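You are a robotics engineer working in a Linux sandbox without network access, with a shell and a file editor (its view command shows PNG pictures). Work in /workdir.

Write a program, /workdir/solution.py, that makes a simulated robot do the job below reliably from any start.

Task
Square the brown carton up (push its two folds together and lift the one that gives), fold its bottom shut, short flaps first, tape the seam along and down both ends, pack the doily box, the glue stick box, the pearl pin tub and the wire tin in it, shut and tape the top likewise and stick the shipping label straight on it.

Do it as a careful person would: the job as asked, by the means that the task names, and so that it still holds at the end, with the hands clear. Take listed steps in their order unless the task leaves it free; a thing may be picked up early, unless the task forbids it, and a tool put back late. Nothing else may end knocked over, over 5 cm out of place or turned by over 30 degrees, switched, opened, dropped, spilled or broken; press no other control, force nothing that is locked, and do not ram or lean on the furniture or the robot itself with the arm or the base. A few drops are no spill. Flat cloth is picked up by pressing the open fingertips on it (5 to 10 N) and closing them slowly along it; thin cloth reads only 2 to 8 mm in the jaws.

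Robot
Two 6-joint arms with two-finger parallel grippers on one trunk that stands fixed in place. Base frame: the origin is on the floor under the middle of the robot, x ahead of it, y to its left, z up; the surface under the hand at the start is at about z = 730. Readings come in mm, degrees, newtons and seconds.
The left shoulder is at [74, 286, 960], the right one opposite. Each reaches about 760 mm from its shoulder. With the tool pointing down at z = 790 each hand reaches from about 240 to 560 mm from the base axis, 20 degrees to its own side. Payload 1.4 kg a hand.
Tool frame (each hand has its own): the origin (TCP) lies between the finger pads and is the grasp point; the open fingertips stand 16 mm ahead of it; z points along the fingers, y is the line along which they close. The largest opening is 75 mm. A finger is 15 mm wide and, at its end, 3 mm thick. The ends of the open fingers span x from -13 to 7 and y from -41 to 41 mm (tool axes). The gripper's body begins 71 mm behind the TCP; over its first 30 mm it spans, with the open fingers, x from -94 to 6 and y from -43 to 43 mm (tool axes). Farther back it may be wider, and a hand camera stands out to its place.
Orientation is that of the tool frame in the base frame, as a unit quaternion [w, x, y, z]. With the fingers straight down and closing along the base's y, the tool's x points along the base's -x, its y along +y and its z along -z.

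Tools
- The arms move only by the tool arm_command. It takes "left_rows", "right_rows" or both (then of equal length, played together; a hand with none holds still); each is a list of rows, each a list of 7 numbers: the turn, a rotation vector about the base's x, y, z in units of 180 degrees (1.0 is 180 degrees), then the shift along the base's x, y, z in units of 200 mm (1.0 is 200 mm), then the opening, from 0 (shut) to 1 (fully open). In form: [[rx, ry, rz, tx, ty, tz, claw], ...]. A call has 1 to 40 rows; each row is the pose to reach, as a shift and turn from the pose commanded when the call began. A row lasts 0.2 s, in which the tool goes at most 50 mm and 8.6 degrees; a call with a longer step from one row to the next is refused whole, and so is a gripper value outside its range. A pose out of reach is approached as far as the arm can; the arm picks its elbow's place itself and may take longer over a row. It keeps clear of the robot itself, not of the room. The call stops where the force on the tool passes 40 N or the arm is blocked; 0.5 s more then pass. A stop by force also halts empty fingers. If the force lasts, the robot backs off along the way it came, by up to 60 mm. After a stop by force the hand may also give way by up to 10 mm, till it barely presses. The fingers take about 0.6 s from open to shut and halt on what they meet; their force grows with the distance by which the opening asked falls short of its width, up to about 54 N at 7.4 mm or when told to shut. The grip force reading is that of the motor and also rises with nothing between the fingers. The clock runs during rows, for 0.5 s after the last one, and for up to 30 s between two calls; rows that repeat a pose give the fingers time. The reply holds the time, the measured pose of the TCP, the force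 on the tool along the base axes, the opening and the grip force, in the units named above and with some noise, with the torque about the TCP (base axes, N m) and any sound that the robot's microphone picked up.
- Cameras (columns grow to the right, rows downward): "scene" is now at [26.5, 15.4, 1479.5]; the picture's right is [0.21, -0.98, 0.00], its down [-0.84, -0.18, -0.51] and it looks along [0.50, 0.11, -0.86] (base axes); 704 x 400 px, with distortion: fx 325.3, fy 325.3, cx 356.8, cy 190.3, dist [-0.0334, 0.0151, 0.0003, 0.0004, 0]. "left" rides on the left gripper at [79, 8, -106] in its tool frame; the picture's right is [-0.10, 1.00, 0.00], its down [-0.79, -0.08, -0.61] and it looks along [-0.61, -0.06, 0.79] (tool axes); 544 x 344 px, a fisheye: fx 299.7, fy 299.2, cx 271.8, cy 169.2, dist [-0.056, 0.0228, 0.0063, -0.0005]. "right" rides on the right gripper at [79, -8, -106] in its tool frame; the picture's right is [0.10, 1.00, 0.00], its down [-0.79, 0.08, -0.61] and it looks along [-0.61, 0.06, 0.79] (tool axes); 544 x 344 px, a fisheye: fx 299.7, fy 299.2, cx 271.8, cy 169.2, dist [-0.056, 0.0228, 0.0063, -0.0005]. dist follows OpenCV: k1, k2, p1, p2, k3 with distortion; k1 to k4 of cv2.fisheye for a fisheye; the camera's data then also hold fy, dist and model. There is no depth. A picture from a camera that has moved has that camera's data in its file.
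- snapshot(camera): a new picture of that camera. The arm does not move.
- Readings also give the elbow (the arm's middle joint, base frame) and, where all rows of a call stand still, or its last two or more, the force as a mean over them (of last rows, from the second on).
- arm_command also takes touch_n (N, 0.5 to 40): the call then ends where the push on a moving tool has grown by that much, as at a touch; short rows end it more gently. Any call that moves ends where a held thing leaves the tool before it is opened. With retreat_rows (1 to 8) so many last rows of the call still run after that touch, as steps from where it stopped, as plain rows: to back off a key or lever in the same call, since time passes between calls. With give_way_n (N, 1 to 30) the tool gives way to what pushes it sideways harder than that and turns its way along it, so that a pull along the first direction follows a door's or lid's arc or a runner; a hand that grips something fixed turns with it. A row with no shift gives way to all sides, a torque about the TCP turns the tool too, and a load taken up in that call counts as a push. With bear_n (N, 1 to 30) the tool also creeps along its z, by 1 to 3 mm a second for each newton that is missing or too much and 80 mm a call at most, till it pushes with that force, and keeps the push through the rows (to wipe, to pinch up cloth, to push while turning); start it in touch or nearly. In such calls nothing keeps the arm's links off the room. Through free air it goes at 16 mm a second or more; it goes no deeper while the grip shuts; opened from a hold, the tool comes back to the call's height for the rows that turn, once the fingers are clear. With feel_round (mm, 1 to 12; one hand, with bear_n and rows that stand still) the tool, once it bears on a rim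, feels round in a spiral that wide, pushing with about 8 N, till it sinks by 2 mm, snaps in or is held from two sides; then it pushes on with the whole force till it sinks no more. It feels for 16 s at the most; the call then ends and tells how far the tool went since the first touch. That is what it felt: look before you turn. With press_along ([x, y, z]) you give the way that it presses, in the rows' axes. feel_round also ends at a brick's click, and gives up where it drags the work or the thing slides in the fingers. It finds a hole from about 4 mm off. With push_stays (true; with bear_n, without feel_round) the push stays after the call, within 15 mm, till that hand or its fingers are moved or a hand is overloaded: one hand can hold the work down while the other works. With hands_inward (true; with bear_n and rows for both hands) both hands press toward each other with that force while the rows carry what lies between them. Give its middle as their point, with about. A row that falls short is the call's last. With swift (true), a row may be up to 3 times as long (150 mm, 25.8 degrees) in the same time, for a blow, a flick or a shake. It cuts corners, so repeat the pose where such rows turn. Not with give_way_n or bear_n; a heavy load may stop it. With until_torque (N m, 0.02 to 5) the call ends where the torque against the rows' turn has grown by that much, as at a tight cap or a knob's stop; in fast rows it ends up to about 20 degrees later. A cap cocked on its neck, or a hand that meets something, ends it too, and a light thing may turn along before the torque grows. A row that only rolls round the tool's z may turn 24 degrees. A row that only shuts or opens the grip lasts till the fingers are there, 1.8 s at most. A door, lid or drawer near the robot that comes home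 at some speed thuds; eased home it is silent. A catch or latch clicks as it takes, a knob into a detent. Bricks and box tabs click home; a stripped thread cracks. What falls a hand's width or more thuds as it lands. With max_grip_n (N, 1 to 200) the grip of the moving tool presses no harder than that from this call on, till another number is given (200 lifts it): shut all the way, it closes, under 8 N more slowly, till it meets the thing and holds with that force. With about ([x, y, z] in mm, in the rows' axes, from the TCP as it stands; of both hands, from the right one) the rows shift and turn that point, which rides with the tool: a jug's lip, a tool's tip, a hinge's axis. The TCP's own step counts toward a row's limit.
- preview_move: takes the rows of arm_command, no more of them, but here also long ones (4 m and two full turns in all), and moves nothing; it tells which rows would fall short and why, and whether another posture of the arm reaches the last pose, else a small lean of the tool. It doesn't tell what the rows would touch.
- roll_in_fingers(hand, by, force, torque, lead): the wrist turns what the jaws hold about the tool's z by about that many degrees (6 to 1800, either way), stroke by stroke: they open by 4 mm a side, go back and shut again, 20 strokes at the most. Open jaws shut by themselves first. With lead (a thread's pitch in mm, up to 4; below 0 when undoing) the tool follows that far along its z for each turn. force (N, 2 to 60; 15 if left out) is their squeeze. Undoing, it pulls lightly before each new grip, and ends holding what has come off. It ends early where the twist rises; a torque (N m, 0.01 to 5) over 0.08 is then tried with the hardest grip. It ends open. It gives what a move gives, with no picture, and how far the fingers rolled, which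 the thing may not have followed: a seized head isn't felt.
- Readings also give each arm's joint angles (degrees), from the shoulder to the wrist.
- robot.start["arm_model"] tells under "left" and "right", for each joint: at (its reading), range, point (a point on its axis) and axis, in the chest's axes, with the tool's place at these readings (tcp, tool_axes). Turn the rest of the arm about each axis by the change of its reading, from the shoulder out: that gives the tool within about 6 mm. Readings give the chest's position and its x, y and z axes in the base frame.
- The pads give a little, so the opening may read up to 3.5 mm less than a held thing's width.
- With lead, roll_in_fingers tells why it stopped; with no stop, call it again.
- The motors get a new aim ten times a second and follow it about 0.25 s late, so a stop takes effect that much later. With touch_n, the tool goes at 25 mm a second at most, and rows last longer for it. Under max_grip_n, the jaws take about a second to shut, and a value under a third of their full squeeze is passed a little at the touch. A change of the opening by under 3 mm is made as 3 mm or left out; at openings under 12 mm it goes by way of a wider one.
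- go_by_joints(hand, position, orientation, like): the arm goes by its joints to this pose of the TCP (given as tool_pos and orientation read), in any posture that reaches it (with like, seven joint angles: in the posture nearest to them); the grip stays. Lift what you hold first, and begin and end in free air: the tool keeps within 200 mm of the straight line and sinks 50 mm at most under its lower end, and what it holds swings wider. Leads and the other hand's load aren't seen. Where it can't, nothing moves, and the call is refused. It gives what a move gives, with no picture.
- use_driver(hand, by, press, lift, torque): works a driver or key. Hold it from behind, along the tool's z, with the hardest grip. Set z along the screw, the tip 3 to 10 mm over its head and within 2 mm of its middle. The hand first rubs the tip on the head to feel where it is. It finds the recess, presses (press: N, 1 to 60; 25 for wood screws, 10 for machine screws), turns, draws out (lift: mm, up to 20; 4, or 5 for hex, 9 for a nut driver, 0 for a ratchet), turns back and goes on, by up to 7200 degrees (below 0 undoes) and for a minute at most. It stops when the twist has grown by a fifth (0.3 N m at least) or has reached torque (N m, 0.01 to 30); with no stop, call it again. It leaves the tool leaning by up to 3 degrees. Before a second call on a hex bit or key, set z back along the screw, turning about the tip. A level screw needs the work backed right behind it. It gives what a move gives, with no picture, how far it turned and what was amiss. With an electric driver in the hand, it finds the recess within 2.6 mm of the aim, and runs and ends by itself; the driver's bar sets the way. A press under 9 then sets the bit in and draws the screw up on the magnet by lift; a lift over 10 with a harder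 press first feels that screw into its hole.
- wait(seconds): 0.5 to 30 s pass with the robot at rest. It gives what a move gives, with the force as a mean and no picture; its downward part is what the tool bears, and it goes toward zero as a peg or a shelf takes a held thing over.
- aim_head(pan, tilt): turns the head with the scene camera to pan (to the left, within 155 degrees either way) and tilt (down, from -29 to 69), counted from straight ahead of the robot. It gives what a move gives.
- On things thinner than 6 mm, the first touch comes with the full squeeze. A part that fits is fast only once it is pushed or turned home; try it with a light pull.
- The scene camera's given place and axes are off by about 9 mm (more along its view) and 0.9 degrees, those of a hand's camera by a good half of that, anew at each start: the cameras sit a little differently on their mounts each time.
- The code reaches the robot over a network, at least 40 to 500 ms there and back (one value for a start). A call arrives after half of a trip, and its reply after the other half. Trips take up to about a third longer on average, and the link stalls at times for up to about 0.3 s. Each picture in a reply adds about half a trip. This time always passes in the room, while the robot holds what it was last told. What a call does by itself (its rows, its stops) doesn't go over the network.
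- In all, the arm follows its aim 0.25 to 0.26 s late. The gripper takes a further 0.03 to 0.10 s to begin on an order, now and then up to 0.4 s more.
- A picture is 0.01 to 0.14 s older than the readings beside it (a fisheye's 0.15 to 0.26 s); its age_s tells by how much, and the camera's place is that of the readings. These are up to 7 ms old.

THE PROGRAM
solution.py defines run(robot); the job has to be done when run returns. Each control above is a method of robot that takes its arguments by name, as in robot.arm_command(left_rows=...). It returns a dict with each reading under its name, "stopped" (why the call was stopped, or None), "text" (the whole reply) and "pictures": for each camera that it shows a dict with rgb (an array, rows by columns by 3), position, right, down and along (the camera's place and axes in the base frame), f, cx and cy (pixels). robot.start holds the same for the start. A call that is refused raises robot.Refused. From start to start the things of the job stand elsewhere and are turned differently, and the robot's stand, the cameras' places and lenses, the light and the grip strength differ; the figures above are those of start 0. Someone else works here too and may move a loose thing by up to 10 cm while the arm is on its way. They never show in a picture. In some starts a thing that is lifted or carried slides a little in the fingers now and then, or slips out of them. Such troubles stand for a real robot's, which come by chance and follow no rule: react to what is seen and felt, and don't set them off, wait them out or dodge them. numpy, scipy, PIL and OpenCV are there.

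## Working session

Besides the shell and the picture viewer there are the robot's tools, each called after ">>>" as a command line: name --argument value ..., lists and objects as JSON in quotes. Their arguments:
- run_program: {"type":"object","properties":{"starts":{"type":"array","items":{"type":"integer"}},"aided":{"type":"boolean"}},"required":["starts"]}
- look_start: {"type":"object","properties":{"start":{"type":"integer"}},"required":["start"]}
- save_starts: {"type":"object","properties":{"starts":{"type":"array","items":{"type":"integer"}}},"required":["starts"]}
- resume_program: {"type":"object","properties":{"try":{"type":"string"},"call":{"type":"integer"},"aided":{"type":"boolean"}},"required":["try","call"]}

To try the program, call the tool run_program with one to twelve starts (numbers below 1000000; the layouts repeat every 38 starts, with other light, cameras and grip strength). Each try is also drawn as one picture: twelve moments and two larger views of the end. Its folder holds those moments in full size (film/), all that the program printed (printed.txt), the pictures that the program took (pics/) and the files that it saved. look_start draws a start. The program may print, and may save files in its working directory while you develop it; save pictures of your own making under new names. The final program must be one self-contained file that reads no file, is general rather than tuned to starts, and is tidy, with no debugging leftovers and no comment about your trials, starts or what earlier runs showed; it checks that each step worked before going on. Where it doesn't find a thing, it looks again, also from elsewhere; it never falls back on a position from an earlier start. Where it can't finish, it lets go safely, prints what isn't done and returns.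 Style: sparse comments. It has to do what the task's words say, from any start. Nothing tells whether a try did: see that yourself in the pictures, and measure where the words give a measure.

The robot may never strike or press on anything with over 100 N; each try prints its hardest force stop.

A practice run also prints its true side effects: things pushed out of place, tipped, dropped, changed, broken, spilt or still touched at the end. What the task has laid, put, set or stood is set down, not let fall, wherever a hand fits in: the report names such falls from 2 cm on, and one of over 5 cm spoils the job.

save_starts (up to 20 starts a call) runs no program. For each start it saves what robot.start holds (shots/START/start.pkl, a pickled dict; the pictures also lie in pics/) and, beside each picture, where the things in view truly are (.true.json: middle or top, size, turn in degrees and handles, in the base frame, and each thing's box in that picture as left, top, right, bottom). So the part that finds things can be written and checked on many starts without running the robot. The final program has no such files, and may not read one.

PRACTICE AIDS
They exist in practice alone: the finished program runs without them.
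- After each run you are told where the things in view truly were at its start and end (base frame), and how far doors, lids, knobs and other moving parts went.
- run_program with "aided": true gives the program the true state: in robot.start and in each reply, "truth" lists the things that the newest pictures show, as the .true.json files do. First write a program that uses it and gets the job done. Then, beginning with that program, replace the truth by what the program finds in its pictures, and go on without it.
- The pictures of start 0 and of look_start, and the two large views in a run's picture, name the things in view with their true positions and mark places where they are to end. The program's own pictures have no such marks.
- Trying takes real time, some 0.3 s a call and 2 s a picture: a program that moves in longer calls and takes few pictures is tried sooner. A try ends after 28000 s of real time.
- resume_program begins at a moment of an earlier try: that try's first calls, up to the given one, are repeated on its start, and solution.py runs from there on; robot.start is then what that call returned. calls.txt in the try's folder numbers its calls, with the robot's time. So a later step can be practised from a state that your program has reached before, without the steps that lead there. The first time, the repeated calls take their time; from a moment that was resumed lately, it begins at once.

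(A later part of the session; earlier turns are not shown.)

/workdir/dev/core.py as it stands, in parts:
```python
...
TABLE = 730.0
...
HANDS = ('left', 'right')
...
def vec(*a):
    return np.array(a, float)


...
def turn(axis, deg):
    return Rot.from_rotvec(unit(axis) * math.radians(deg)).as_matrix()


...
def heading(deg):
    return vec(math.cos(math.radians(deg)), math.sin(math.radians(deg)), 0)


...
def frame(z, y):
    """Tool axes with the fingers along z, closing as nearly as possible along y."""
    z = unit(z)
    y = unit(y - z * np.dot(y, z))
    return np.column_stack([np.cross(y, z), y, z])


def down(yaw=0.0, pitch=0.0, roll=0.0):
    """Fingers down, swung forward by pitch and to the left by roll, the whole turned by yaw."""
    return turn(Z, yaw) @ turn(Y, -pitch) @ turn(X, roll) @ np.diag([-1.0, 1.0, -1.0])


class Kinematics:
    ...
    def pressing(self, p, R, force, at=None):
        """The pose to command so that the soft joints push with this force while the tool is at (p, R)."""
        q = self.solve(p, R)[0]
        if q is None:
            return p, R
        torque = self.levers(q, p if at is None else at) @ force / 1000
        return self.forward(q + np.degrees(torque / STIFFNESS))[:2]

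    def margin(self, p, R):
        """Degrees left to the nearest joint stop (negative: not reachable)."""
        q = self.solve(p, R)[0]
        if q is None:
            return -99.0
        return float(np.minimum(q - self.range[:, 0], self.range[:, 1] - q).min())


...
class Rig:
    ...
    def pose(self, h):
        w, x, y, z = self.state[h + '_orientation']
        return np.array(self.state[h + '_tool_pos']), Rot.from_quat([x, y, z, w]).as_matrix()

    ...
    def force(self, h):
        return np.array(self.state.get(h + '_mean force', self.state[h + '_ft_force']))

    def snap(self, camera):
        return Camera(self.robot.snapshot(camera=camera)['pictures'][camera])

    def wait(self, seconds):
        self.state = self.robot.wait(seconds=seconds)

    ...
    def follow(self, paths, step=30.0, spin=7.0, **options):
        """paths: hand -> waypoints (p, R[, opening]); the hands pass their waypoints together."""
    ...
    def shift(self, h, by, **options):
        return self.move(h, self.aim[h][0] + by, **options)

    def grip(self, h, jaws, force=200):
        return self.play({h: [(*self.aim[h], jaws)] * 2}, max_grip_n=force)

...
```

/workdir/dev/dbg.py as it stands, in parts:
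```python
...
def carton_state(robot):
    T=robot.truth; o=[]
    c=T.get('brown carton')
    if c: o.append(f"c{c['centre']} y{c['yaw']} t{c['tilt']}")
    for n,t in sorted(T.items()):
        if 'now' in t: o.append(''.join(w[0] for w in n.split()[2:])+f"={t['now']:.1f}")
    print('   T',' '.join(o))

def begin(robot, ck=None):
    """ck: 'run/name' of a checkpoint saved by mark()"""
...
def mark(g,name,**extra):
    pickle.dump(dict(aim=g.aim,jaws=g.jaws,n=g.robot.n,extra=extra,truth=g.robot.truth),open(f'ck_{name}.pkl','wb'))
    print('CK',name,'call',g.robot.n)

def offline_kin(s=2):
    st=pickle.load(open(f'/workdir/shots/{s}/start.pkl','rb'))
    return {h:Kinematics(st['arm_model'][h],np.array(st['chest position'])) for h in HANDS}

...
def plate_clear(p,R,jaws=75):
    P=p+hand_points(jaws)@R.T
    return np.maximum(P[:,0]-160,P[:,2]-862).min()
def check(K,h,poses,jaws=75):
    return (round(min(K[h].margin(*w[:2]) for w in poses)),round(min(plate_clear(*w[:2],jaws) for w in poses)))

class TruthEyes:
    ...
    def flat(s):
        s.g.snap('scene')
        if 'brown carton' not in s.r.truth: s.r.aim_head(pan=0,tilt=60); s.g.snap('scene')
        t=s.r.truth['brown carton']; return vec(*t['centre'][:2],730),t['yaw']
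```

```bash
cd /workdir; cat > dev/job.py <<'EOF'
from core import *

LENGTH, WIDTH, HEIGHT, FLAP, BOARD = 200.0, 140.0, 91.0, 68.0, 3.5
SIDE = {'left': -1, 'right': 1}
HOME = {'left': (vec(290, 390, 1000), down(0, 20)), 'right': (vec(290, -400, 1000), down(0, 20))}
BENCH, BENCH_YAW = vec(400, -60, TABLE), -38.0


def axes(yaw):
    return heading(yaw), heading(yaw + 90)


def tilted(a, b, deg):
    return a * math.cos(math.radians(deg)) + b * math.sin(math.radians(deg))


class Job:
    def __init__(self, rig, eyes):
        self.rig, self.eyes = rig, eyes

    def press(self, h, p, R, force):
        return self.rig.kin[h].pressing(p, R, force)

    def touch_down(self, h, depth=45):
        """Lowers a hand until it touches; returns the TCP's place there."""
        self.rig.shift(h, -Z * depth, step=4, touch_n=6)
        return self.rig.pose(h)[0]

    def home(self, *hands):
        rig = self.rig
        rig.follow({h: [(rig.aim[h][0] * [1, 1, 0] + Z * 1000, down(0, 20)), HOME[h]] for h in hands or HANDS}, step=45)

    def slide_flat(self, c, yaw, goal, goal_yaw):
        rig = self.rig
        R = {h: down((yaw + goal_yaw) / 4 + 45, 0, SIDE[h] * 20) for h in HANDS}
        along = {'left': -45, 'right': 185}
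        u, v = axes(yaw)
        across = {h: float(np.clip((300 - (c + u * along[h])[0]) / v[0], 10, 90)) for h in HANDS}

        def spot(h, t):
            u, v = axes(yaw + (goal_yaw - yaw) * t)
            return c + (goal - c) * t + u * along[h] + v * across[h]

        rig.follow({h: [(spot(h, 0) + Z * z, R[h], 0) for z in (150, 48)] for h in HANDS}, step=40)
        z = {h: self.touch_down(h)[2] - TABLE for h in HANDS}
        paths = {h: [] for h in HANDS}
        for t in [0, 0, *np.linspace(0, 1, 14), 1]:
            for h in HANDS:
                way = spot(h, 1) - spot(h, 0)
                drag = 2.5 * min(1, t * 4) * way / max(15, np.linalg.norm(way))
                paths[h].append(self.press(h, spot(h, t) + Z * z[h], R[h], drag - Z * 5))
        rig.follow(paths)
        rig.follow({h: [(rig.pose(h)[0] + Z * dz, R[h]) for dz in (0, 30)] for h in HANDS})

    def square_up(self, c, yaw, gauge=10):
        rig = self.rig
        u = heading(yaw)
        R = {'left': down(yaw + 90, 0, -35), 'right': down(yaw + 90, 0, 30)}
        jaws = {'left': 0, 'right': gauge}
        fold = {'left': c - u * (LENGTH / 2 + 11), 'right': c + u * (LENGTH / 2 + WIDTH + 11)}
        rig.follow({h: [(fold[h] + u * SIDE[h] * 24 + Z * z, R[h], jaws[h]) for z in (60, 38)] for h in HANDS})
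        z = {h: self.touch_down(h)[2] - TABLE for h in HANDS}
        rig.follow({h: [self.press(h, fold[h] + u * SIDE[h] * gap + Z * z[h], R[h], -u * SIDE[h] * push - Z * 2.5)
                        for gap, push in ((24, 0), (16, 2), (0, 4), (0, 7), (0, 9))] for h in HANDS}, step=6)
        a, b = (rig.pose(h)[0] for h in HANDS)
        print('contact',z,a,b,np.dot(b-a,u))
        hinge = b - WIDTH * tilted(u, Z, 2)

        def arc(plan):
            push = [f * tilted(u, Z, 0.6 * (t - 2)) for t, f in plan]
            rig.follow({'left': [self.press('left', a, R['left'], u * np.dot(f, u) - Z * 2.5) for f in push],
                        'right': [self.press('right', hinge + WIDTH * tilted(u, Z, t), R['right'], -f)
                                  for (t, _), f in zip(plan, push)]})

        arc([(2, 13), (3, 16), (5, 17), (8, 17), (12, 17), (16, 16), (20, 15), (25, 14), (30, 12), (35, 11), (40, 10)])
        span = np.dot(rig.pose('right')[0] - rig.pose('left')[0] - (b - a), u)
        print('span',span,rig.force('left'),rig.force('right'))
        arc([(t, np.interp(t, (40, 60, 90), (10, 7, 5))) for t in range(45, 91, 5)])
        hinge += u * np.dot(rig.pose('left')[0] - a, u)
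        a = rig.pose('left')[0]
        rig.follow({'left': [(a - u * back + Z * up, R['left']) for back, up in ((12, 8), (50, 70), (170, 190))]})
        rig.follow({'right': [self.press('right', hinge + WIDTH * tilted(u, Z, t), R['right'], -Z * 3) for t in range(94, 135, 4)]})
        rig.wait(2)
        rig.follow({'right': [(hinge + WIDTH * tilted(u, Z, t) + 4 * tilted(u, Z, t - 90), R['right']) for t in range(130, 79, -5)]})
        rig.shift('right', Z * 60 + u * 30)

    def stand_up(self, c, yaw, goal, goal_yaw):
        """Lifts the lying tube by its near upper flap and stands it on its far end."""
        rig = self.rig
        half = HEIGHT / 2 + FLAP

        def hold(t, tilt, bend, slack=0, back=0):
            y = yaw + (goal_yaw - yaw) * t
            u, v = axes(y)
            edge = (c + heading(yaw + 90) * half) * (1 - t) + (goal - heading(goal_yaw + 90) * (WIDTH / 2 + BOARD)) * t
            T = turn(u, -tilt)
            p = edge + T @ (-v * (half + HEIGHT / 2) + Z * (WIDTH + 1.5 * BOARD) + 48 * tilted(-v, Z, bend))
            z = -T @ tilted(-v, Z, bend + slack)
            return p - z * back, frame(z, np.cross(z, u))

        p, R = hold(0, 0, 8, 22, 70)
        rig.follow({'right': [(p + Z * 70, R, 75), (p, R), hold(0, 0, 8, 22)]})
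        rig.follow({'right': [(*hold(0, 0, 8 + 22 * k, 22 - 22 * k), 75 - 75 * k) for k in np.linspace(0, 1, 7)]}, max_grip_n=25)
        rig.grip('right', 0, 25)
        self.eyes.note('gripped')
        rig.follow({'right': [hold(t, tilt, bend) for t, tilt, bend in ((0, 15, 15), (0.1, 30, 0), (0.4, 45, 0), (0.7, 60, 0), (1, 68, 0))]}, step=20, spin=5)
        self.eyes.note('68')
        rig.follow({'right': [(*hold(1, tilt, 0, 68 - tilt), 4 + (tilt - 68) * 0.9) for tilt in range(70, 91, 4)]}, step=10)
        self.eyes.note('90')
        rig.follow({'right': [(*hold(1, 90, 0, -22), 60), hold(1, 90, 0, -22, 65)]})
EOF
python3 - <<'EOF'
s=open('/workdir/dev/dbg.py').read()
s+='''    def note(s,t):
        print(t,end=''); carton_state(s.r)
'''
s=s.replace('''    if c: o.append(f"c{c['centre']} y{c['yaw']} t{c['tilt']}")
    for n,t in sorted(T.items()):
        if 'now' in t: o.append(''.join(w[0] for w in n.split()[2:])+f"={t['now']:.1f}")''','''    if c: o.append(f"c{[round(x) for x in c['centre']]} y{c['yaw']:.0f} t{c['tilt']}")
    for n,t in sorted(T.items()):
        if 'now' in t and abs(t['now'])>1.5 and 'back wall' not in n and 'right wall' not in n: o.append(''.join(w[0] for w in n.split()[2:])+f"={t['now']:.0f}")''')
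open('/workdir/dev/dbg.py','w').write(s)
EOF
cat > solution.py <<'EOF'
import sys; sys.path.insert(0,'/workdir/dev')
from dbg import *
from job import *
def run(robot):
    robot,g,ex=begin(robot); robot.quiet=2
    e=TruthEyes(g); j=Job(g,e)
    j.home()
    j.slide_flat(*e.flat(),vec(380,-20,730),-88); e.note('slid')
    j.square_up(*e.flat()); e.note('squared')
    mark(g,'squared')
    j.stand_up(*e.flat(),BENCH,BENCH_YAW); j.home(); g.snap('scene'); e.note('stood')
    mark(g,'stood')
EOF
```

```text
(no output)
```

>>> run_program --starts '[2]' --aided true

```text
start 2: the program ran to its end; ended at 70 s after 28 calls; force stops 0; side effects: none; picture: runs/026_start2/film.png
truly, at the start (base frame, mm): brown carton middle [386.0, 0.0, 732.0], turned -88.0 degrees; doily box middle [496.0, 194.0, 746.0], turned -64.0 degrees; brown carton inside top [347.0, -1.0, 803.0], turned -88.0 degrees; glue stick box middle [346.0, 247.0, 741.0], turned -36.0 degrees; pearl pin tub middle [630.0, -142.0, 747.0], turned 127.0 degrees; wire tin middle [788.0, -315.0, 743.0], turned 159.0 degrees; shipping label middle [539.0, 330.0, 805.0], turned -91.0 degrees; doily ruffle middle [202.0, 558.0, 769.0], turned -16.0 degrees; doily ruffle middle [285.0, 574.0, 769.0], turned 31.0 degrees; doily ruffle middle [186.0, 643.0, 769.0], turned -157.0 degrees; doily ruffle middle [268.0, 659.0, 769.0], turned -110.0 degrees; ribbon bow middle [390.0, 595.0, 762.0], turned 101.0 degrees; teal tape gun middle [497.0, -400.0, 759.0], turned 16.0 degrees; pick board middle [277.0, 617.0, 743.0], turned -79.0 degrees; doily ruffle middle [351.0, 675.0, 769.0], turned -63.0 degrees; brown carton right bottom flap middle [315.0, -173.0, 734.0], turned to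 -0.0 degrees (shut 90.0, open 0.0)
truly, at the end (base frame, mm): brown carton middle [421.0, -27.0, 732.0], turned -105.0 degrees; doily box middle [496.0, 194.0, 746.0], turned -64.0 degrees; brown carton inside top [382.0, -17.0, 803.0], turned -105.0 degrees; glue stick box middle [346.0, 247.0, 741.0], turned -36.0 degrees; pearl pin tub middle [630.0, -142.0, 747.0], turned 127.0 degrees; wire tin middle [788.0, -315.0, 743.0], turned 159.0 degrees; shipping label middle [539.0, 330.0, 805.0], turned -91.0 degrees; doily ruffle middle [285.0, 574.0, 769.0], turned 31.0 degrees; doily ruffle middle [202.0, 558.0, 769.0], turned -16.0 degrees; ribbon bow middle [390.0, 595.0, 762.0], turned 101.0 degrees; brown carton right wall middle [388.0, -149.0, 799.0], turned to 69.7 degrees (shut 90.0, open 0.0); brown carton right bottom flap middle [313.0, -129.0, 799.0], turned to -0.0 degrees (shut 90.0, open 0.0); teal tape gun middle [497.0, -400.0, 759.0], turned 16.0 degrees; doily ruffle middle [268.0, 659.0, 769.0], turned -110.0 degrees; pick board middle [277.0, 617.0, 743.0], turned -79.0 degrees; doily ruffle middle [186.0, 643.0, 769.0], turned -157.0 degrees
truly, parts that move: brown carton right bottom flap turns from 90 (shut) to 0 (open) degrees: -0 at the start, -0 to -0 on the way, -0 at the end; brown carton back bottom flap turns from 90 (shut) to 0 (open) degrees: 0 at the start, -19.7 to 0 on the way, -6.5 at the end; brown carton right wall turns from 90 (shut) to 0 (open) degrees: 2 at the start, 2 to 135 on the way, 69.7 at the end; brown carton left wall turns from 90 (shut) to 0 (open) degrees: 2 at the start, 2 to 135 on the way, 83.7 at the end; brown carton back wall turns from 90 (shut) to 0 (open) degrees: 178 at the start, 45 to 178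 on the way, 96.3 at the end; brown carton right top flap turns from 90 (shut) to 0 (open) degrees: -0 at the start, -0 to -0 on the way, -0 at the end; brown carton left top flap turns from 90 (shut) to 0 (open) degrees: 0 at the start, -1 to 0 on the way, -1 at the end; brown carton back top flap turns from 90 (shut) to 0 (open) degrees: 0 at the start, 0 to 0 on the way, 0 at the end
slid   T c[379, -18, 732] y-88 t0 lw=2
contact {'left': np.float64(10.200000000000045), 'right': np.float64(19.200000000000045)} [372.8  92.1 740.4] [ 386.4 -269.1  749.3] 361.45459987445145
span -29.72124804303949 [-1.3  8.1  1.5] [-1.4 -8.5  4.3]
squared   T c[379, -19, 732] y-87 t0 lw=82
CK squared call 19
gripped   T c[381, -18, 737] y-87 t6 bbf=-18 lw=80
68   T c[387, -93, 801] y-39 t42 bbf=-20 lw=83
90   T c[403, -71, 826] y-39 t61 bbf=-5 lbf=3 lw=84
stood   T c[421, -27, 732] y-105 t0 bbf=-6 lw=84
CK stood call 28
```

View /workdir/runs/026_start2/film.png

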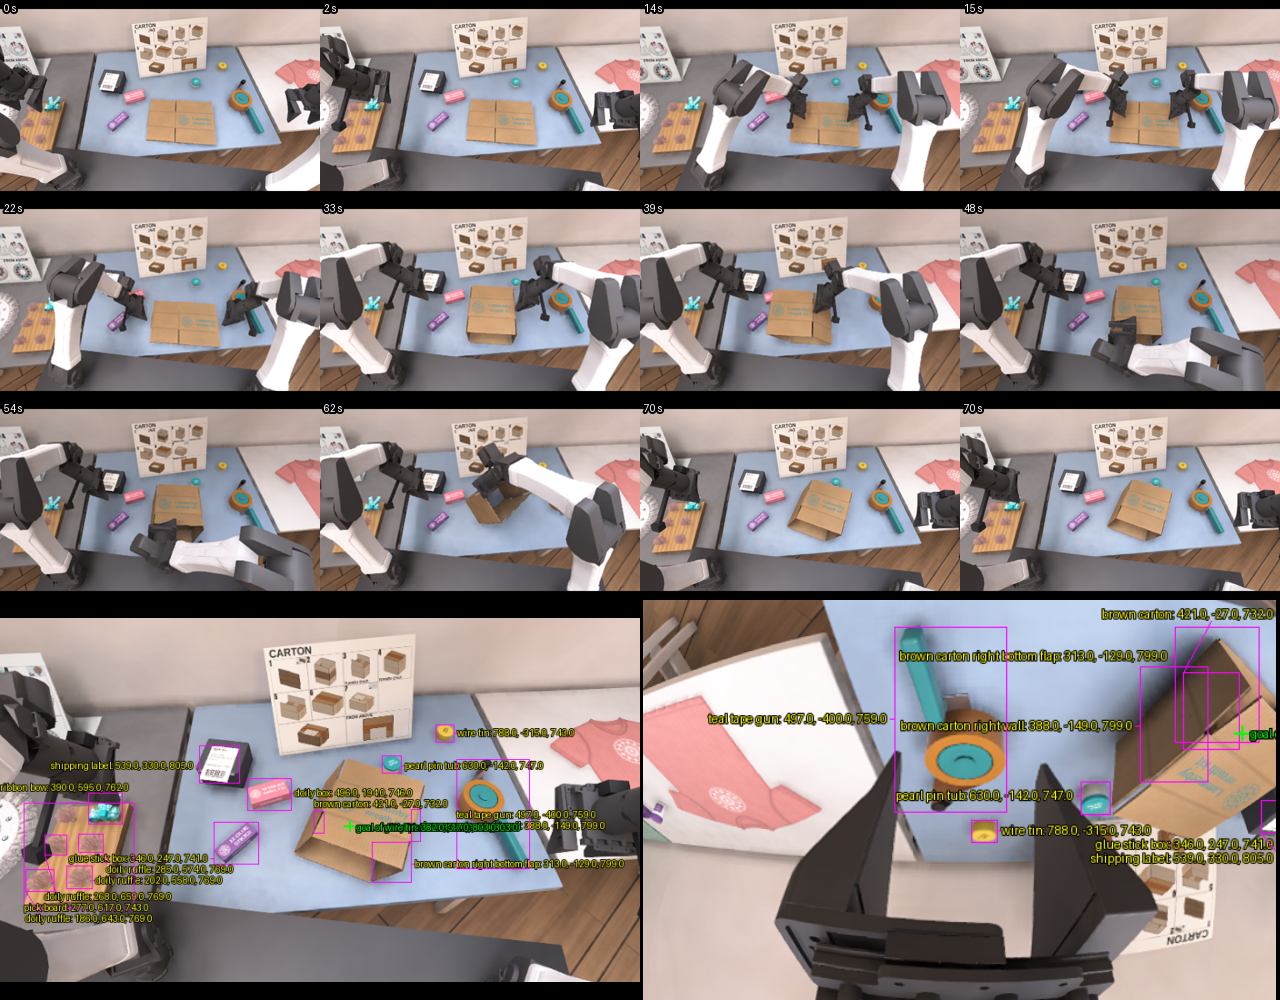

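```bash
cd /workdir; cat > tmp/k8.py <<'EOF'
import sys; sys.path.insert(0,'/workdir/dev')
from dbg import *
K=offline_kin()
def grasp(c,yaw,t,b,a,du=0):
    u=heading(yaw); v=np.cross(Z,u); T=turn(u,-t)
    f=-v*math.cos(math.radians(b))+Z*math.sin(math.radians(b))
    H=-v*45.5+Z*145.25+u*du
    piv=v*113.5
    p=c+piv+T@(H+42*f-piv); z=-T@f; y=np.cross(z,-u)
    z=z*math.cos(math.radians(a))+u*math.sin(math.radians(a))
    return p,frame(z,y)
h='left'
for a in(20,30):
  for b in(25,35):
    print(a,b)
    for cx in(340,380):
        print('  ',cx,' '.join(f"{cy},{yaw}:{check(K,h,[grasp(vec(cx,cy,730),yaw,0,b,a,-15)])}" for cy in(-130,0) for yaw in(-105,-90,-70,-50)))
  for t in(40,60,75,90):
    row=''
    for yaw in(-90,-60,-38):
      for cx,cy in((400,-60),(420,-100)):
        v=heading(yaw+90); row+=f" {yaw},{cx}:{check(K,h,[grasp(vec(cx,cy,735)-v*187,yaw,t,0,a,-15)])[0]}"
    print('end',t,row)
EOF
python3 tmp/k8.py
```

```text
20 25
   340 -130,-105:(43, 8) -130,-90:(34, 8) -130,-70:(22, 17) -130,-50:(-99, 24) 0,-105:(12, 8) 0,-90:(28, 8) 0,-70:(23, 17) 0,-50:(15, 24)
   380 -130,-105:(44, 23) -130,-90:(38, 31) -130,-70:(24, 42) -130,-50:(-99, 42) 0,-105:(15, 23) 0,-90:(28, 31) 0,-70:(26, 42) 0,-50:(22, 42)
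20 35
   340 -130,-105:(49, 25) -130,-90:(43, 21) -130,-70:(32, 19) -130,-50:(-99, 31) 0,-105:(19, 25) 0,-90:(33, 21) 0,-70:(33, 19) 0,-50:(26, 31)
   380 -130,-105:(51, 35) -130,-90:(46, 39) -130,-70:(34, 47) -130,-50:(-99, 61) 0,-105:(22, 35) 0,-90:(34, 39) 0,-70:(36, 47) 0,-50:(31, 61)
end 40  -90,400:49 -90,420:50 -60,400:17 -60,420:-99 -38,400:-99 -38,420:-99
end 60  -90,400:50 -90,420:46 -60,400:28 -60,420:15 -38,400:-99 -38,420:-99
end 75  -90,400:31 -90,420:20 -60,400:28 -60,420:12 -38,400:17 -38,420:-99
end 90  -90,400:-99 -90,420:-99 -60,400:21 -60,420:-99 -38,400:30 -38,420:19
30 25
   340 -130,-105:(35, 10) -130,-90:(42, 12) -130,-70:(25, 18) -130,-50:(-99, 21) 0,-105:(6, 10) 0,-90:(18, 12) 0,-70:(27, 18) 0,-50:(20, 21)
   380 -130,-105:(38, 19) -130,-90:(47, 21) -130,-70:(29, 36) -130,-50:(-99, 34) 0,-105:(10, 19) 0,-90:(20, 21) 0,-70:(31, 36) 0,-50:(20, 34)
30 35
   340 -130,-105:(41, 30) -130,-90:(50, 26) -130,-70:(35, 18) -130,-50:(13, 29) 0,-105:(13, 30) 0,-90:(23, 26) 0,-70:(36, 18) 0,-50:(28, 29)
   380 -130,-105:(44, 37) -130,-90:(55, 37) -130,-70:(38, 48) -130,-50:(22, 49) 0,-105:(17, 37) 0,-90:(26, 37) 0,-70:(41, 48) 0,-50:(30, 49)
end 40  -90,400:49 -90,420:58 -60,400:36 -60,420:36 -38,400:-99 -38,420:-99
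end 60  -90,400:62 -90,420:59 -60,400:47 -60,420:41 -38,400:21 -38,420:-99
end 75  -90,400:44 -90,420:38 -60,400:46 -60,420:39 -38,400:38 -38,420:29
end 90  -90,400:14 -90,420:-99 -60,400:41 -60,420:33 -38,400:48 -38,420:42
```

```bash
cd /workdir; python3 - <<'EOF'
s=open('/workdir/dev/job.py').read()
a=s.index('    def stand_up')
s=s[:a]+'''    def stand_up(self, c, yaw, goal, goal_yaw):
        """Lifts the lying tube by its near upper flap and stands it on its far end."""
        rig = self.rig
        half = HEIGHT / 2 + FLAP
        start = c + heading(yaw + 90) * half
        end = goal - heading(goal_yaw + 90) * (WIDTH / 2 + BOARD)

        def hold(tilt, bend, slack=0, back=0):
            u, v = axes(np.interp(tilt, (25, 60, 85), (yaw, (yaw + goal_yaw) / 2, goal_yaw)))
            edge = start + (end - start) * np.interp(tilt, (15, 60), (0, 1))
            T = turn(u, -tilt)
            p = edge + T @ (-v * (half + HEIGHT / 2) + Z * (WIDTH + 1.5 * BOARD) - u * 15 + 42 * tilted(-v, Z, bend))
            z = -T @ tilted(-v, Z, bend + slack)
            R = frame(tilted(z, u, 24), np.cross(u, z))
            return p - R[:, 2] * back, R

        p, R = hold(0, 6, 24, 75)
        rig.follow({'left': [(p + Z * 60, R, 75), (p, R), hold(0, 6, 24)]})
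        rig.follow({'left': [(*hold(0, 6 + 24 * k, 24 - 24 * k), 75 - 75 * k) for k in np.linspace(0, 1, 7)]}, max_grip_n=30)
        rig.grip('left', 0, 30)
        self.eyes.note('gripped')
        for part in (((10, 20), (20, 10), (30, 0), (40, -10), (50, -15), (60, -15)), ((70, -10), (80, -5), (85, 0), (90, 0))):
            rig.follow({'left': [hold(*k) for k in part]}, step=20, spin=5)
            self.eyes.note(part[-1])
        rig.grip('left', 50)
        rig.shift('left', Z * 55 - heading(goal_yaw) * 30)
'''
s=s.replace('''rig.follow({h: [(rig.aim[h][0] * [1, 1, 0] + Z * 1000, down(0, 20)), HOME[h]] for h in hands or HANDS}, step=45)''','''rig.follow({h: [(rig.aim[h][0] * [1, 1, 0] + Z * 1000, rig.aim[h][1]), HOME[h]] for h in hands or HANDS}, step=45)''')
open('/workdir/dev/job.py','w').write(s)
EOF
cat > solution.py <<'EOF'
import sys; sys.path.insert(0,'/workdir/dev')
from dbg import *
from job import *
def run(robot):
    robot,g,ex=begin(robot,'026/squared'); robot.quiet=2
    e=TruthEyes(g); j=Job(g,e)
    j.home('right')
    j.stand_up(*e.flat(),BENCH,BENCH_YAW); j.home(); g.snap('scene'); e.note('stood')
    mark(g,'stood')
EOF
```

```text
(no output)
```

>>> resume_program --try "runs/026_start2" --call 19 --aided true

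```text
start 2: the program ran to its end; ended at 66 s after 11 calls; force stops 0; side effects: none; picture: runs/027_start2/film.png
truly, at the start (base frame, mm): brown carton middle [386.0, 0.0, 732.0], turned -88.0 degrees; doily box middle [496.0, 194.0, 746.0], turned -64.0 degrees; brown carton inside top [347.0, -1.0, 803.0], turned -88.0 degrees; glue stick box middle [346.0, 247.0, 741.0], turned -36.0 degrees; pearl pin tub middle [630.0, -142.0, 747.0], turned 127.0 degrees; wire tin middle [788.0, -315.0, 743.0], turned 159.0 degrees; shipping label middle [539.0, 330.0, 805.0], turned -91.0 degrees; doily ruffle middle [202.0, 558.0, 769.0], turned -16.0 degrees; doily ruffle middle [285.0, 574.0, 769.0], turned 31.0 degrees; doily ruffle middle [186.0, 643.0, 769.0], turned -157.0 degrees; doily ruffle middle [268.0, 659.0, 769.0], turned -110.0 degrees; ribbon bow middle [390.0, 595.0, 762.0], turned 101.0 degrees; teal tape gun middle [497.0, -400.0, 759.0], turned 16.0 degrees; pick board middle [277.0, 617.0, 743.0], turned -79.0 degrees; doily ruffle middle [351.0, 675.0, 769.0], turned -63.0 degrees; brown carton right bottom flap middle [315.0, -173.0, 734.0], turned to -0.0 degrees (shut 90.0, open 0.0)
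truly, at the end (base frame, mm): brown carton middle [350.0, -96.0, 846.0], turned -42.0 degrees; doily box middle [496.0, 194.0, 746.0], turned -64.0 degrees; brown carton inside top [399.0, -44.0, 886.0], turned -42.0 degrees; glue stick box middle [346.0, 247.0, 741.0], turned -36.0 degrees; pearl pin tub middle [630.0, -142.0, 747.0], turned 127.0 degrees; wire tin middle [788.0, -315.0, 743.0], turned 159.0 degrees; shipping label middle [539.0, 330.0, 805.0], turned -91.0 degrees; doily ruffle middle [285.0, 574.0, 769.0], turned 31.0 degrees; doily ruffle middle [202.0, 558.0, 769.0], turned -16.0 degrees; brown carton front bottom flap middle [350.0, -96.0, 928.0], turned to 0.1 degrees (shut 90.0, open 0.0); ribbon bow middle [390.0, 595.0, 762.0], turned 101.0 degrees; teal tape gun middle [497.0, -400.0, 759.0], turned 16.0 degrees; doily ruffle middle [268.0, 659.0, 769.0], turned -110.0 degrees; brown carton right bottom flap middle [482.0, -122.0, 924.0], turned to -0.0 degrees (shut 90.0, open 0.0); doily ruffle middle [186.0, 643.0, 769.0], turned -157.0 degrees; pick board middle [277.0, 617.0, 743.0], turned -79.0 degrees
truly, parts that move: brown carton right bottom flap turns from 90 (shut) to 0 (open) degrees: -0 at the start, -0 to -0 on the way, -0 at the end; brown carton back bottom flap turns from 90 (shut) to 0 (open) degrees: 0 at the start, -12.3 to 11.7 on the way, 0.6 at the end; brown carton right wall turns from 90 (shut) to 0 (open) degrees: 2 at the start, 2 to 135 on the way, 79.6 at the end; brown carton left wall turns from 90 (shut) to 0 (open) degrees: 2 at the start, 2 to 135 on the way, 79.6 at the end; brown carton back wall turns from 90 (shut) to 0 (open) degrees: 178 at the start, 45 to 178 on the way, 100.4 at the end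; brown carton right top flap turns from 90 (shut) to 0 (open) degrees: -0 at the start, -0 to -0 on the way, -0 at the end; brown carton left top flap turns from 90 (shut) to 0 (open) degrees: 0 at the start, -0.3 to 0 on the way, -0.3 at the end; brown carton back top flap turns from 90 (shut) to 0 (open) degrees: 0 at the start, 0 to 0 on the way, -0 at the end
gripped   T c[383, -19, 736] y-86 t4 bbf=-12 lw=83
(60, -15)   T c[364, -91, 784] y-61 t31 bbf=-11 lw=78
(90, 0)   T c[421, -63, 834] y-55 t71 bbf=12 lw=80
stood   T c[350, -96, 846] y-42 t90 lw=80
CK stood call 30
```

```bash
cd /workdir; ls runs/027_start2/film; cat runs/027_start2/calls.txt | tail -12 | cut -c1-200; python3 dev/montage.py 027 /film/0[6-9]* /film/1* -s 0.9 -c 3 -r 100,0,600,330
```

```text
00_0s.png
01_5s.png
02_14s.png
03_28s.png
04_33s.png
05_39s.png
06_45s.png
07_45s.png
08_51s.png
09_63s.png
10_66s.png
11_66s.png
19 42.9 s arm_command
20 45.1 s arm_command
21 45.2 s snapshot
22 50.7 s arm_command
23 53.1 s arm_command
24 54.1 s arm_command
25 57.5 s arm_command
26 60.7 s arm_command
27 62.0 s arm_command
28 63.2 s arm_command
29 65.8 s arm_command
30 66.0 s snapshot
/workdir/runs/027_start2 6 (594, 1350, 3)
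```

View /workdir/tmp/a.png

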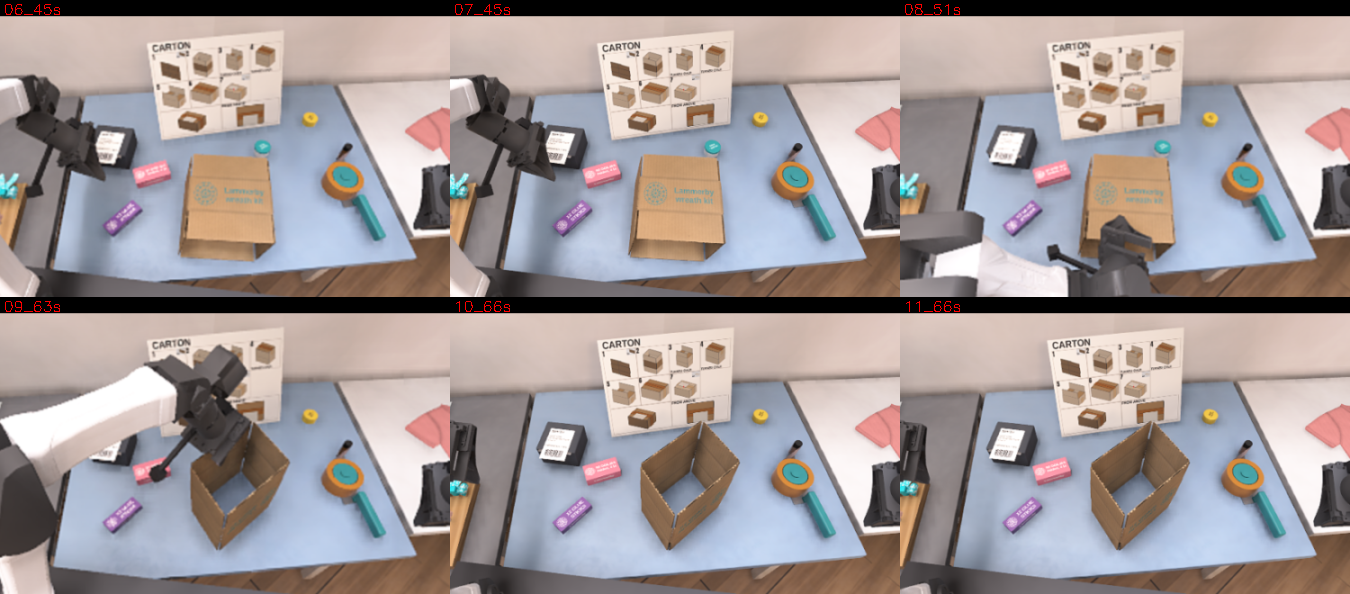

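```bash
cd /workdir; cat > tmp/k9.py <<'EOF'
import sys; sys.path.insert(0,'/workdir/dev')
from dbg import *
K=offline_kin()
cs=lambda d:(math.cos(math.radians(d)),math.sin(math.radians(d)))
def tool(P,yaw,e,p,gxg=-50):
    m=-heading(yaw); gx=-(m*cs(e)[0]+Z*cs(e)[1]); gz=np.cross(Z,m); gy=np.cross(gz,gx)
    t=P+gx*(gxg-140.5)+gy*32.5
    z=-gz*cs(p)[0]+gx*cs(p)[1]; x=gx*cs(p)[0]+gz*cs(p)[1]
    return t,np.column_stack([x,np.cross(z,x),z])
def path(c,yaw,top):
    u=heading(yaw); o=[]
    for a,dz,e in((130,-45,90),(116,0,90),(100,13,80),(0,13,65),(-100,13,45),(-116,-45,45),(-116,-45,25),(-125,-45,80)):
        o.append((c+u*a+Z*(top+dz),e))
    return o
for p in(15,30,45):
  print('pitch',p)
  for yaw in(-25,-38,-50,-62):
    for cx,cy in((380,-40),(400,-90),(420,-40)):
        c=vec(cx,cy,0)
        print(f'  {yaw} {cx},{cy}: '+' | '.join(' '.join(f"{K['right'].margin(*tool(P,yaw,e,p)):3.0f}" for P,e in path(c,yaw,top))+f" pl{min(plate_clear(*tool(P,yaw,e,p),22) for P,e in path(c,yaw,top)):3.0f}" for top in(896,828)))
EOF
python3 tmp/k9.py; python3 -c "
import pickle;st=pickle.load(open('/workdir/shots/2/start.pkl','rb'));print(st['arm_model']['right']['range'])
import sys; sys.path.insert(0,'/workdir/dev')
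from dbg import *
k=offline_kin()['right'];print(k.upper,k.fore,k.link,k.wrist,k.base,k.lead)"
```

```text
pitch 15
  -25 380,-40:  34  35  43  45  35  27  25  34 pl 55 |  34  35  43  32  24  18   7  22 pl-13
  -25 400,-90:  28  28  35  44  29  18  13  31 pl 55 |  28  28  35  30  15   8  -4  18 pl-13
  -25 420,-40:  33  34  41  50  36  27  24  38 pl 55 |  33  34  41  37  24  19   4  26 pl -7
  -38 380,-40:  45  46  57  47  43  41  29  39 pl 55 |  45  46  48  34  39  36  23  28 pl-13
  -38 400,-90:  37  39  48  44  39  32  31  34 pl 55 |  37  39  48  30  28  24  14  22 pl-13
  -38 420,-40:  44  45  55  51  49  43  35  43 pl 55 |  44  45  55  39  39  36  20  32 pl -6
  -50 380,-40:  50  57  55  51  33  32  22  47 pl 55 |  40  45  41  38  33  32  22  36 pl-13
  -50 400,-90:  48  50  56  46  37  35  25  40 pl 55 |  44  48  43  33  37  35  25  29 pl-13
  -50 420,-40:  56  58  62  55  39  37  27  50 pl 55 |  49  53  49  43  39  37  27  40 pl -5
  -62 380,-40:  41  49  51  50  25  24  16  46 pl 55 |  30  36  37  45  25  24  16  46 pl-10
  -62 400,-90:  44  52  51  51  29  28  19  48 pl 55 |  34  39  37  38  29  28  19  37 pl -5
  -62 420,-40:  49  56  57  56  30  29  20  52 pl 55 |  38  44  44  49  30  29  20  50 pl 11
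pitch 30
  -25 380,-40:  44  44  54  60  44  42  24  50 pl 70 |  44  44  54  45  39  33  24  36 pl  2
  -25 400,-90:  39  38  47  58  43  33  25  46 pl 70 |  39  39  47  43  29  22  23  32 pl  2
  -25 420,-40:  43  40  52  65  51  41  30  54 pl 70 |  43  44  52  50  38  32  30  41 pl  2
  -38 380,-40:  52  54  61  64  35  33  18  56 pl 70 |  52  54  63  49  35  33  18  43 pl  2
  -38 400,-90:  46  47  58  60  39  36  20  50 pl 70 |  46  47  58  44  39  36  20  37 pl  2
  -38 420,-40:  52  53  60  68  41  39  23  60 pl 70 |  52  53  64  53  41  39  23  47 pl  2
  -50 380,-40:  62  63  64  60  28  27  14  61 pl 70 |  55  61  57  55  28  27  14  52 pl  2
  -50 400,-90:  55  57  62  64  31  30  15  57 pl 70 |  55  57  58  49  31  30  15  44 pl  2
  -50 420,-40:  61  62  64  65  32  31  17  66 pl 70 |  61  63  65  59  32  31  17  55 pl  3
  -62 380,-40:  58  65  63  48  23  23 -99  50 pl 70 |  45  52  53  48  23  23  11  50 pl  3
  -62 400,-90:  61  64  63  54  25  25  12  56 pl 70 |  48  55  53  54  25  25  12  53 pl  3
  -62 420,-40:  66  66  64  52  26  25  12  55 pl 70 |  53  60  60  52  26  25  12  55 pl  4
pitch 45
  -25 380,-40:  28  16  32  49  39  37  17  53 pl 76 |  45  37  49  61  39  37  17  53 pl  8
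  -25 400,-90:  20   4  28  48  42  39  18  51 pl 76 |  38  30  45  56  42  39  18  47 pl  8
  -25 420,-40:  11 -99  26  50  44  42  21  53 pl 76 |  38  29  45  65  44  42  21  57 pl  8
  -38 380,-40:  40  30  37  46  33  32  16  51 pl 76 |  56  47  54  61  33  32  16  61 pl  8
  -38 400,-90:  35  25  35  47  35  34  16  52 pl 76 |  51  43  51  61  35  34  16  54 pl  8
  -38 420,-40:  35  23  34  47  36  35  17  52 pl 76 |  52  43  51  63  36  35  17  65 pl  8
  -50 380,-40:  48  38  40  39  12  23 -99  47 pl 76 |  63  54  56  55  30  29  -5  62 pl  8
  -50 400,-90:  44  34  39  43  27  30  15  50 pl 76 |  59  50  55  59  31  30  15  62 pl  8
  -50 420,-40:  45  34  38  41  21  31   6  48 pl 76 |  60  51  55  57  32  31  15  63 pl 14
  -62 380,-40:  51  41  39  29 -99 -99 -99  38 pl 76 |  62  57  55  46 -99 -99 -99  54 pl 15
  -62 400,-90:  49  40  40  36  -4  10 -99  44 pl 76 |  65  55  56  52  19  27 -99  59 pl 20
  -62 420,-40:  50  40  39  31 -99 -99 -99  40 pl 76 |  66  56  55  48 -99 -99 -99  55 pl 20
[[-148.0, 173.0], [-88.0, 118.0], [0.0, 0.0], [2.0, 175.0], [-88.0, 88.0], [2.0, 178.0], [-118.0, 118.0]]
263.99632573200716 252.2525321973994 73.9392508314306 [ -44.     0.  -166.3] [  60.1 -300.1  960.2] 20.00249984376952
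```

```bash
cd /workdir; cat >> dev/dbg.py <<'EOF'
    def standing(s,snap=True):
        if snap: s.g.snap('scene')
        T=s.r.truth; t=T['brown carton']; skew=T['brown carton left wall']['now']
        c=vec(*t['centre'][:2],730)+heading(t['yaw']+skew)*71.75
        return c,t['yaw'],skew
EOF
cat > solution.py <<'EOF'
import sys; sys.path.insert(0,'/workdir/dev')
from dbg import *
from job import *
def run(robot):
    robot,g,ex=begin(robot,'027/stood'); robot.quiet=2
    e=TruthEyes(g); j=Job(g,e)
    c,yaw,skew=e.standing(); u,v=axes(yaw); w=heading(yaw+skew)
    # holder: left hand on the left short flap
    n=heading(yaw+skew-90)
    R=down(yaw+skew-180,0,-0); R=frame(tilted(-Z,w,0),n); R=down(yaw,25)
    p=c+w*72-u*45+Z*210
    g.follow({'left':[(p+Z*70-u*30,R,50),(p,R)]}); g.grip('left',0,25); e.note('held')
    R=down(yaw+skew,25,0)
    H=c+u*100+Z*160
    def at(phi,r=48):
        return H+r*tilted(Z,-n,phi)+7*tilted(n,Z,phi)-R[:,2]*16,R
    print([round(g.kin['right'].margin(*at(a))) for a in range(-30,150,20)])
    g.follow({'right':[(at(-30)[0]+Z*70,R,0),at(-30)]}); g.snap('right'); g.snap('scene')
    for top,hold in ((45,0),(90,0),(90,10),(115,0),(135,0),(135,10),(150,0),(150,25)):
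        g.follow({'right':[at(a) for a in np.linspace(-30,top,14)]})
        if hold: g.wait(hold)
        e.note((top,hold,g.force('right'),g.pose('right')[0]-g.aim['right'][0]))
        if top==135 and not hold: g.snap('scene')
        g.follow({'right':[at(a) for a in np.linspace(top,-30,14)]}); e.note('   back')
    g.wait(20); e.note('rest')
EOF
```

```text
(no output)
```

>>> resume_program --try "runs/027_start2" --call 30 --aided true

```text
start 2: the program ran to its end; ended at 201 s after 27 calls; force stops 0; side effects: kit carton back bottom is still touched; picture: runs/028_start2/film.png
truly, at the start (base frame, mm): brown carton middle [386.0, 0.0, 732.0], turned -88.0 degrees; doily box middle [496.0, 194.0, 746.0], turned -64.0 degrees; brown carton inside top [347.0, -1.0, 803.0], turned -88.0 degrees; glue stick box middle [346.0, 247.0, 741.0], turned -36.0 degrees; pearl pin tub middle [630.0, -142.0, 747.0], turned 127.0 degrees; wire tin middle [788.0, -315.0, 743.0], turned 159.0 degrees; shipping label middle [539.0, 330.0, 805.0], turned -91.0 degrees; doily ruffle middle [202.0, 558.0, 769.0], turned -16.0 degrees; doily ruffle middle [285.0, 574.0, 769.0], turned 31.0 degrees; doily ruffle middle [186.0, 643.0, 769.0], turned -157.0 degrees; doily ruffle middle [268.0, 659.0, 769.0], turned -110.0 degrees; ribbon bow middle [390.0, 595.0, 762.0], turned 101.0 degrees; teal tape gun middle [497.0, -400.0, 759.0], turned 16.0 degrees; pick board middle [277.0, 617.0, 743.0], turned -79.0 degrees; doily ruffle middle [351.0, 675.0, 769.0], turned -63.0 degrees; brown carton right bottom flap middle [315.0, -173.0, 734.0], turned to -0.0 degrees (shut 90.0, open 0.0)
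truly, at the end (base frame, mm): brown carton middle [306.0, -26.0, 851.0], turned -41.0 degrees; doily box middle [496.0, 194.0, 746.0], turned -64.0 degrees; brown carton inside top [354.0, 30.0, 887.0], turned -41.0 degrees; glue stick box middle [346.0, 247.0, 741.0], turned -36.0 degrees; pearl pin tub middle [630.0, -142.0, 747.0], turned 127.0 degrees; wire tin middle [788.0, -315.0, 743.0], turned 159.0 degrees; shipping label middle [539.0, 330.0, 805.0], turned -91.0 degrees; brown carton back bottom flap middle [451.0, -17.0, 928.0], turned to 1.3 degrees (shut 90.0, open 0.0); brown carton right bottom flap middle [456.0, -86.0, 926.0], turned to 0.1 degrees (shut 90.0, open 0.0); brown carton back wall middle [449.0, -19.0, 846.0], turned to 137.7 degrees (shut 90.0, open 0.0); brown carton front bottom flap middle [308.0, -24.0, 932.0], turned to -1.3 degrees (shut 90.0, open 0.0); brown carton right wall middle [454.0, -89.0, 849.0], turned to 42.3 degrees (shut 90.0, open 0.0); brown carton left bottom flap middle [304.0, 47.0, 926.0], turned to -0.0 degrees (shut 90.0, open 0.0); brown carton left wall middle [302.0, 45.0, 849.0], turned to 42.3 degrees (shut 90.0, open 0.0); brown carton right top flap middle [451.0, -93.0, 771.0], turned to -1.4 degrees (shut 90.0, open 0.0); brown carton back top flap middle [445.0, -23.0, 765.0], turned to 2.1 degrees (shut 90.0, open 0.0)
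truly, parts that move: brown carton right bottom flap turns from 90 (shut) to 0 (open) degrees: -0 at the start, -2.6 to 8.7 on the way, 0.1 at the end; brown carton right wall turns from 90 (shut) to 0 (open) degrees: 81.7 at the start, 3.4 to 83.4 on the way, 42.3 at the end; brown carton back wall turns from 90 (shut) to 0 (open) degrees: 98.3 at the start, 96.6 to 176.6 on the way, 137.7 at the end; brown carton right top flap turns from 90 (shut) to 0 (open) degrees: -0 at the start, -4.9 to -0 on the way, -1.4 at the end; brown carton back bottom flap turns from 90 (shut) to 0 (open) degrees: 0 at the start, -12.3 to 11.7 on the way, 1.3 at the end; brown carton back top flap turns from 90 (shut) to 0 (open) degrees: 0 at the start, -0.1 to 6.7 on the way, 2.1 at the end; brown carton left wall turns from 90 (shut) to 0 (open) degrees: 81.7 at the start, 3.4 to 83.4 on the way, 42.3 at the end; brown carton left bottom flap turns from 90 (shut) to 0 (open) degrees: 0 at the start, 0 to 0 on the way, -0 at the end
held   T c[340, -107, 847] y-41 t90 lw=79
[38, 37, 37, 39, 41, 44, 48, 52, 55]
(45, 0, array([ 2.1, -3. ,  5.9]), array([10.7, -6.7,  6.3]))   T c[323, -78, 846] y-41 t90 lw=65 rbf=9
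   back   T c[323, -78, 846] y-41 t90 lw=65
(90, 0, array([ 1.8, -8.9, 15.4]), array([ 24. , -12.6,  15.9]))   T c[315, -39, 846] y-40 t90 bbf=-3 btf=4 lw=49 rbf=7
   back   T c[328, -88, 847] y-40 t90 lw=70
(90, 10, array([ 1.6, -8.4, 14.1]), array([ 23.7, -11.1,  14.9]))   T c[313, -37, 846] y-40 t90 bbf=-3 btf=4 lw=49 rbf=7
   back   T c[327, -86, 846] y-40 t90 lw=69
(115, 0, array([  0.3, -11.7,  18.8]), array([31.5, -9.3, 20.4]))   T c[316, -38, 846] y-38 t90 bbf=-3 btf=7 lw=49 rbf=8 rtf=-2
   back   T c[325, -85, 847] y-40 t90 lw=70
(135, 0, array([-2.9, -2.3, 12.9]), array([11.9,  9.4, 14. ]))   T c[334, 69, 847] y-39 t91 btf=4 lw=5 rtf=-3
   back   T c[308, -38, 847] y-40 t90 lw=50
(135, 10, array([-4.2, -2.7, 13.6]), array([ 8.9, 12.6, 13.9]))   T c[336, 69, 847] y-40 t92 btf=3 fbf=-2 lw=4 rtf=-2
   back   T c[308, -24, 847] y-40 t90 lw=44
(150, 0, array([-5.6, -1.1, 14.3]), array([ 8.4, 13. , 13.3]))   T c[336, 67, 847] y-38 t93 bbf=2 btf=5 fbf=-5 lw=4 rbf=-2 rtf=-4
   back   T c[307, -25, 850] y-40 t92 btf=2 lw=43
(150, 25, array([-5.8, -3. , 14.5]), array([ 9.9, 14.6, 14.1]))   T c[337, 66, 847] y-37 t94 bbf=3 btf=6 fbf=-6 lw=4 rbf=-3 rtf=-5
   back   T c[307, -26, 851] y-40 t93 bbf=2 btf=2 lw=42
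rest   T c[306, -26, 851] y-41 t93 btf=2 lw=42
```

```bash
cd /workdir; python3 dev/montage.py 028 right scene -s 1.2 -c 2 -r 100,0,644,344; ls runs/028_start2/pics
```

```text
/workdir/runs/028_start2 5 (1239, 1306, 3)
042_scene.json
042_scene.png
043_scene.json
043_scene.png
048_right.json
048_right.png
049_scene.json
049_scene.png
065_scene.json
065_scene.png
```

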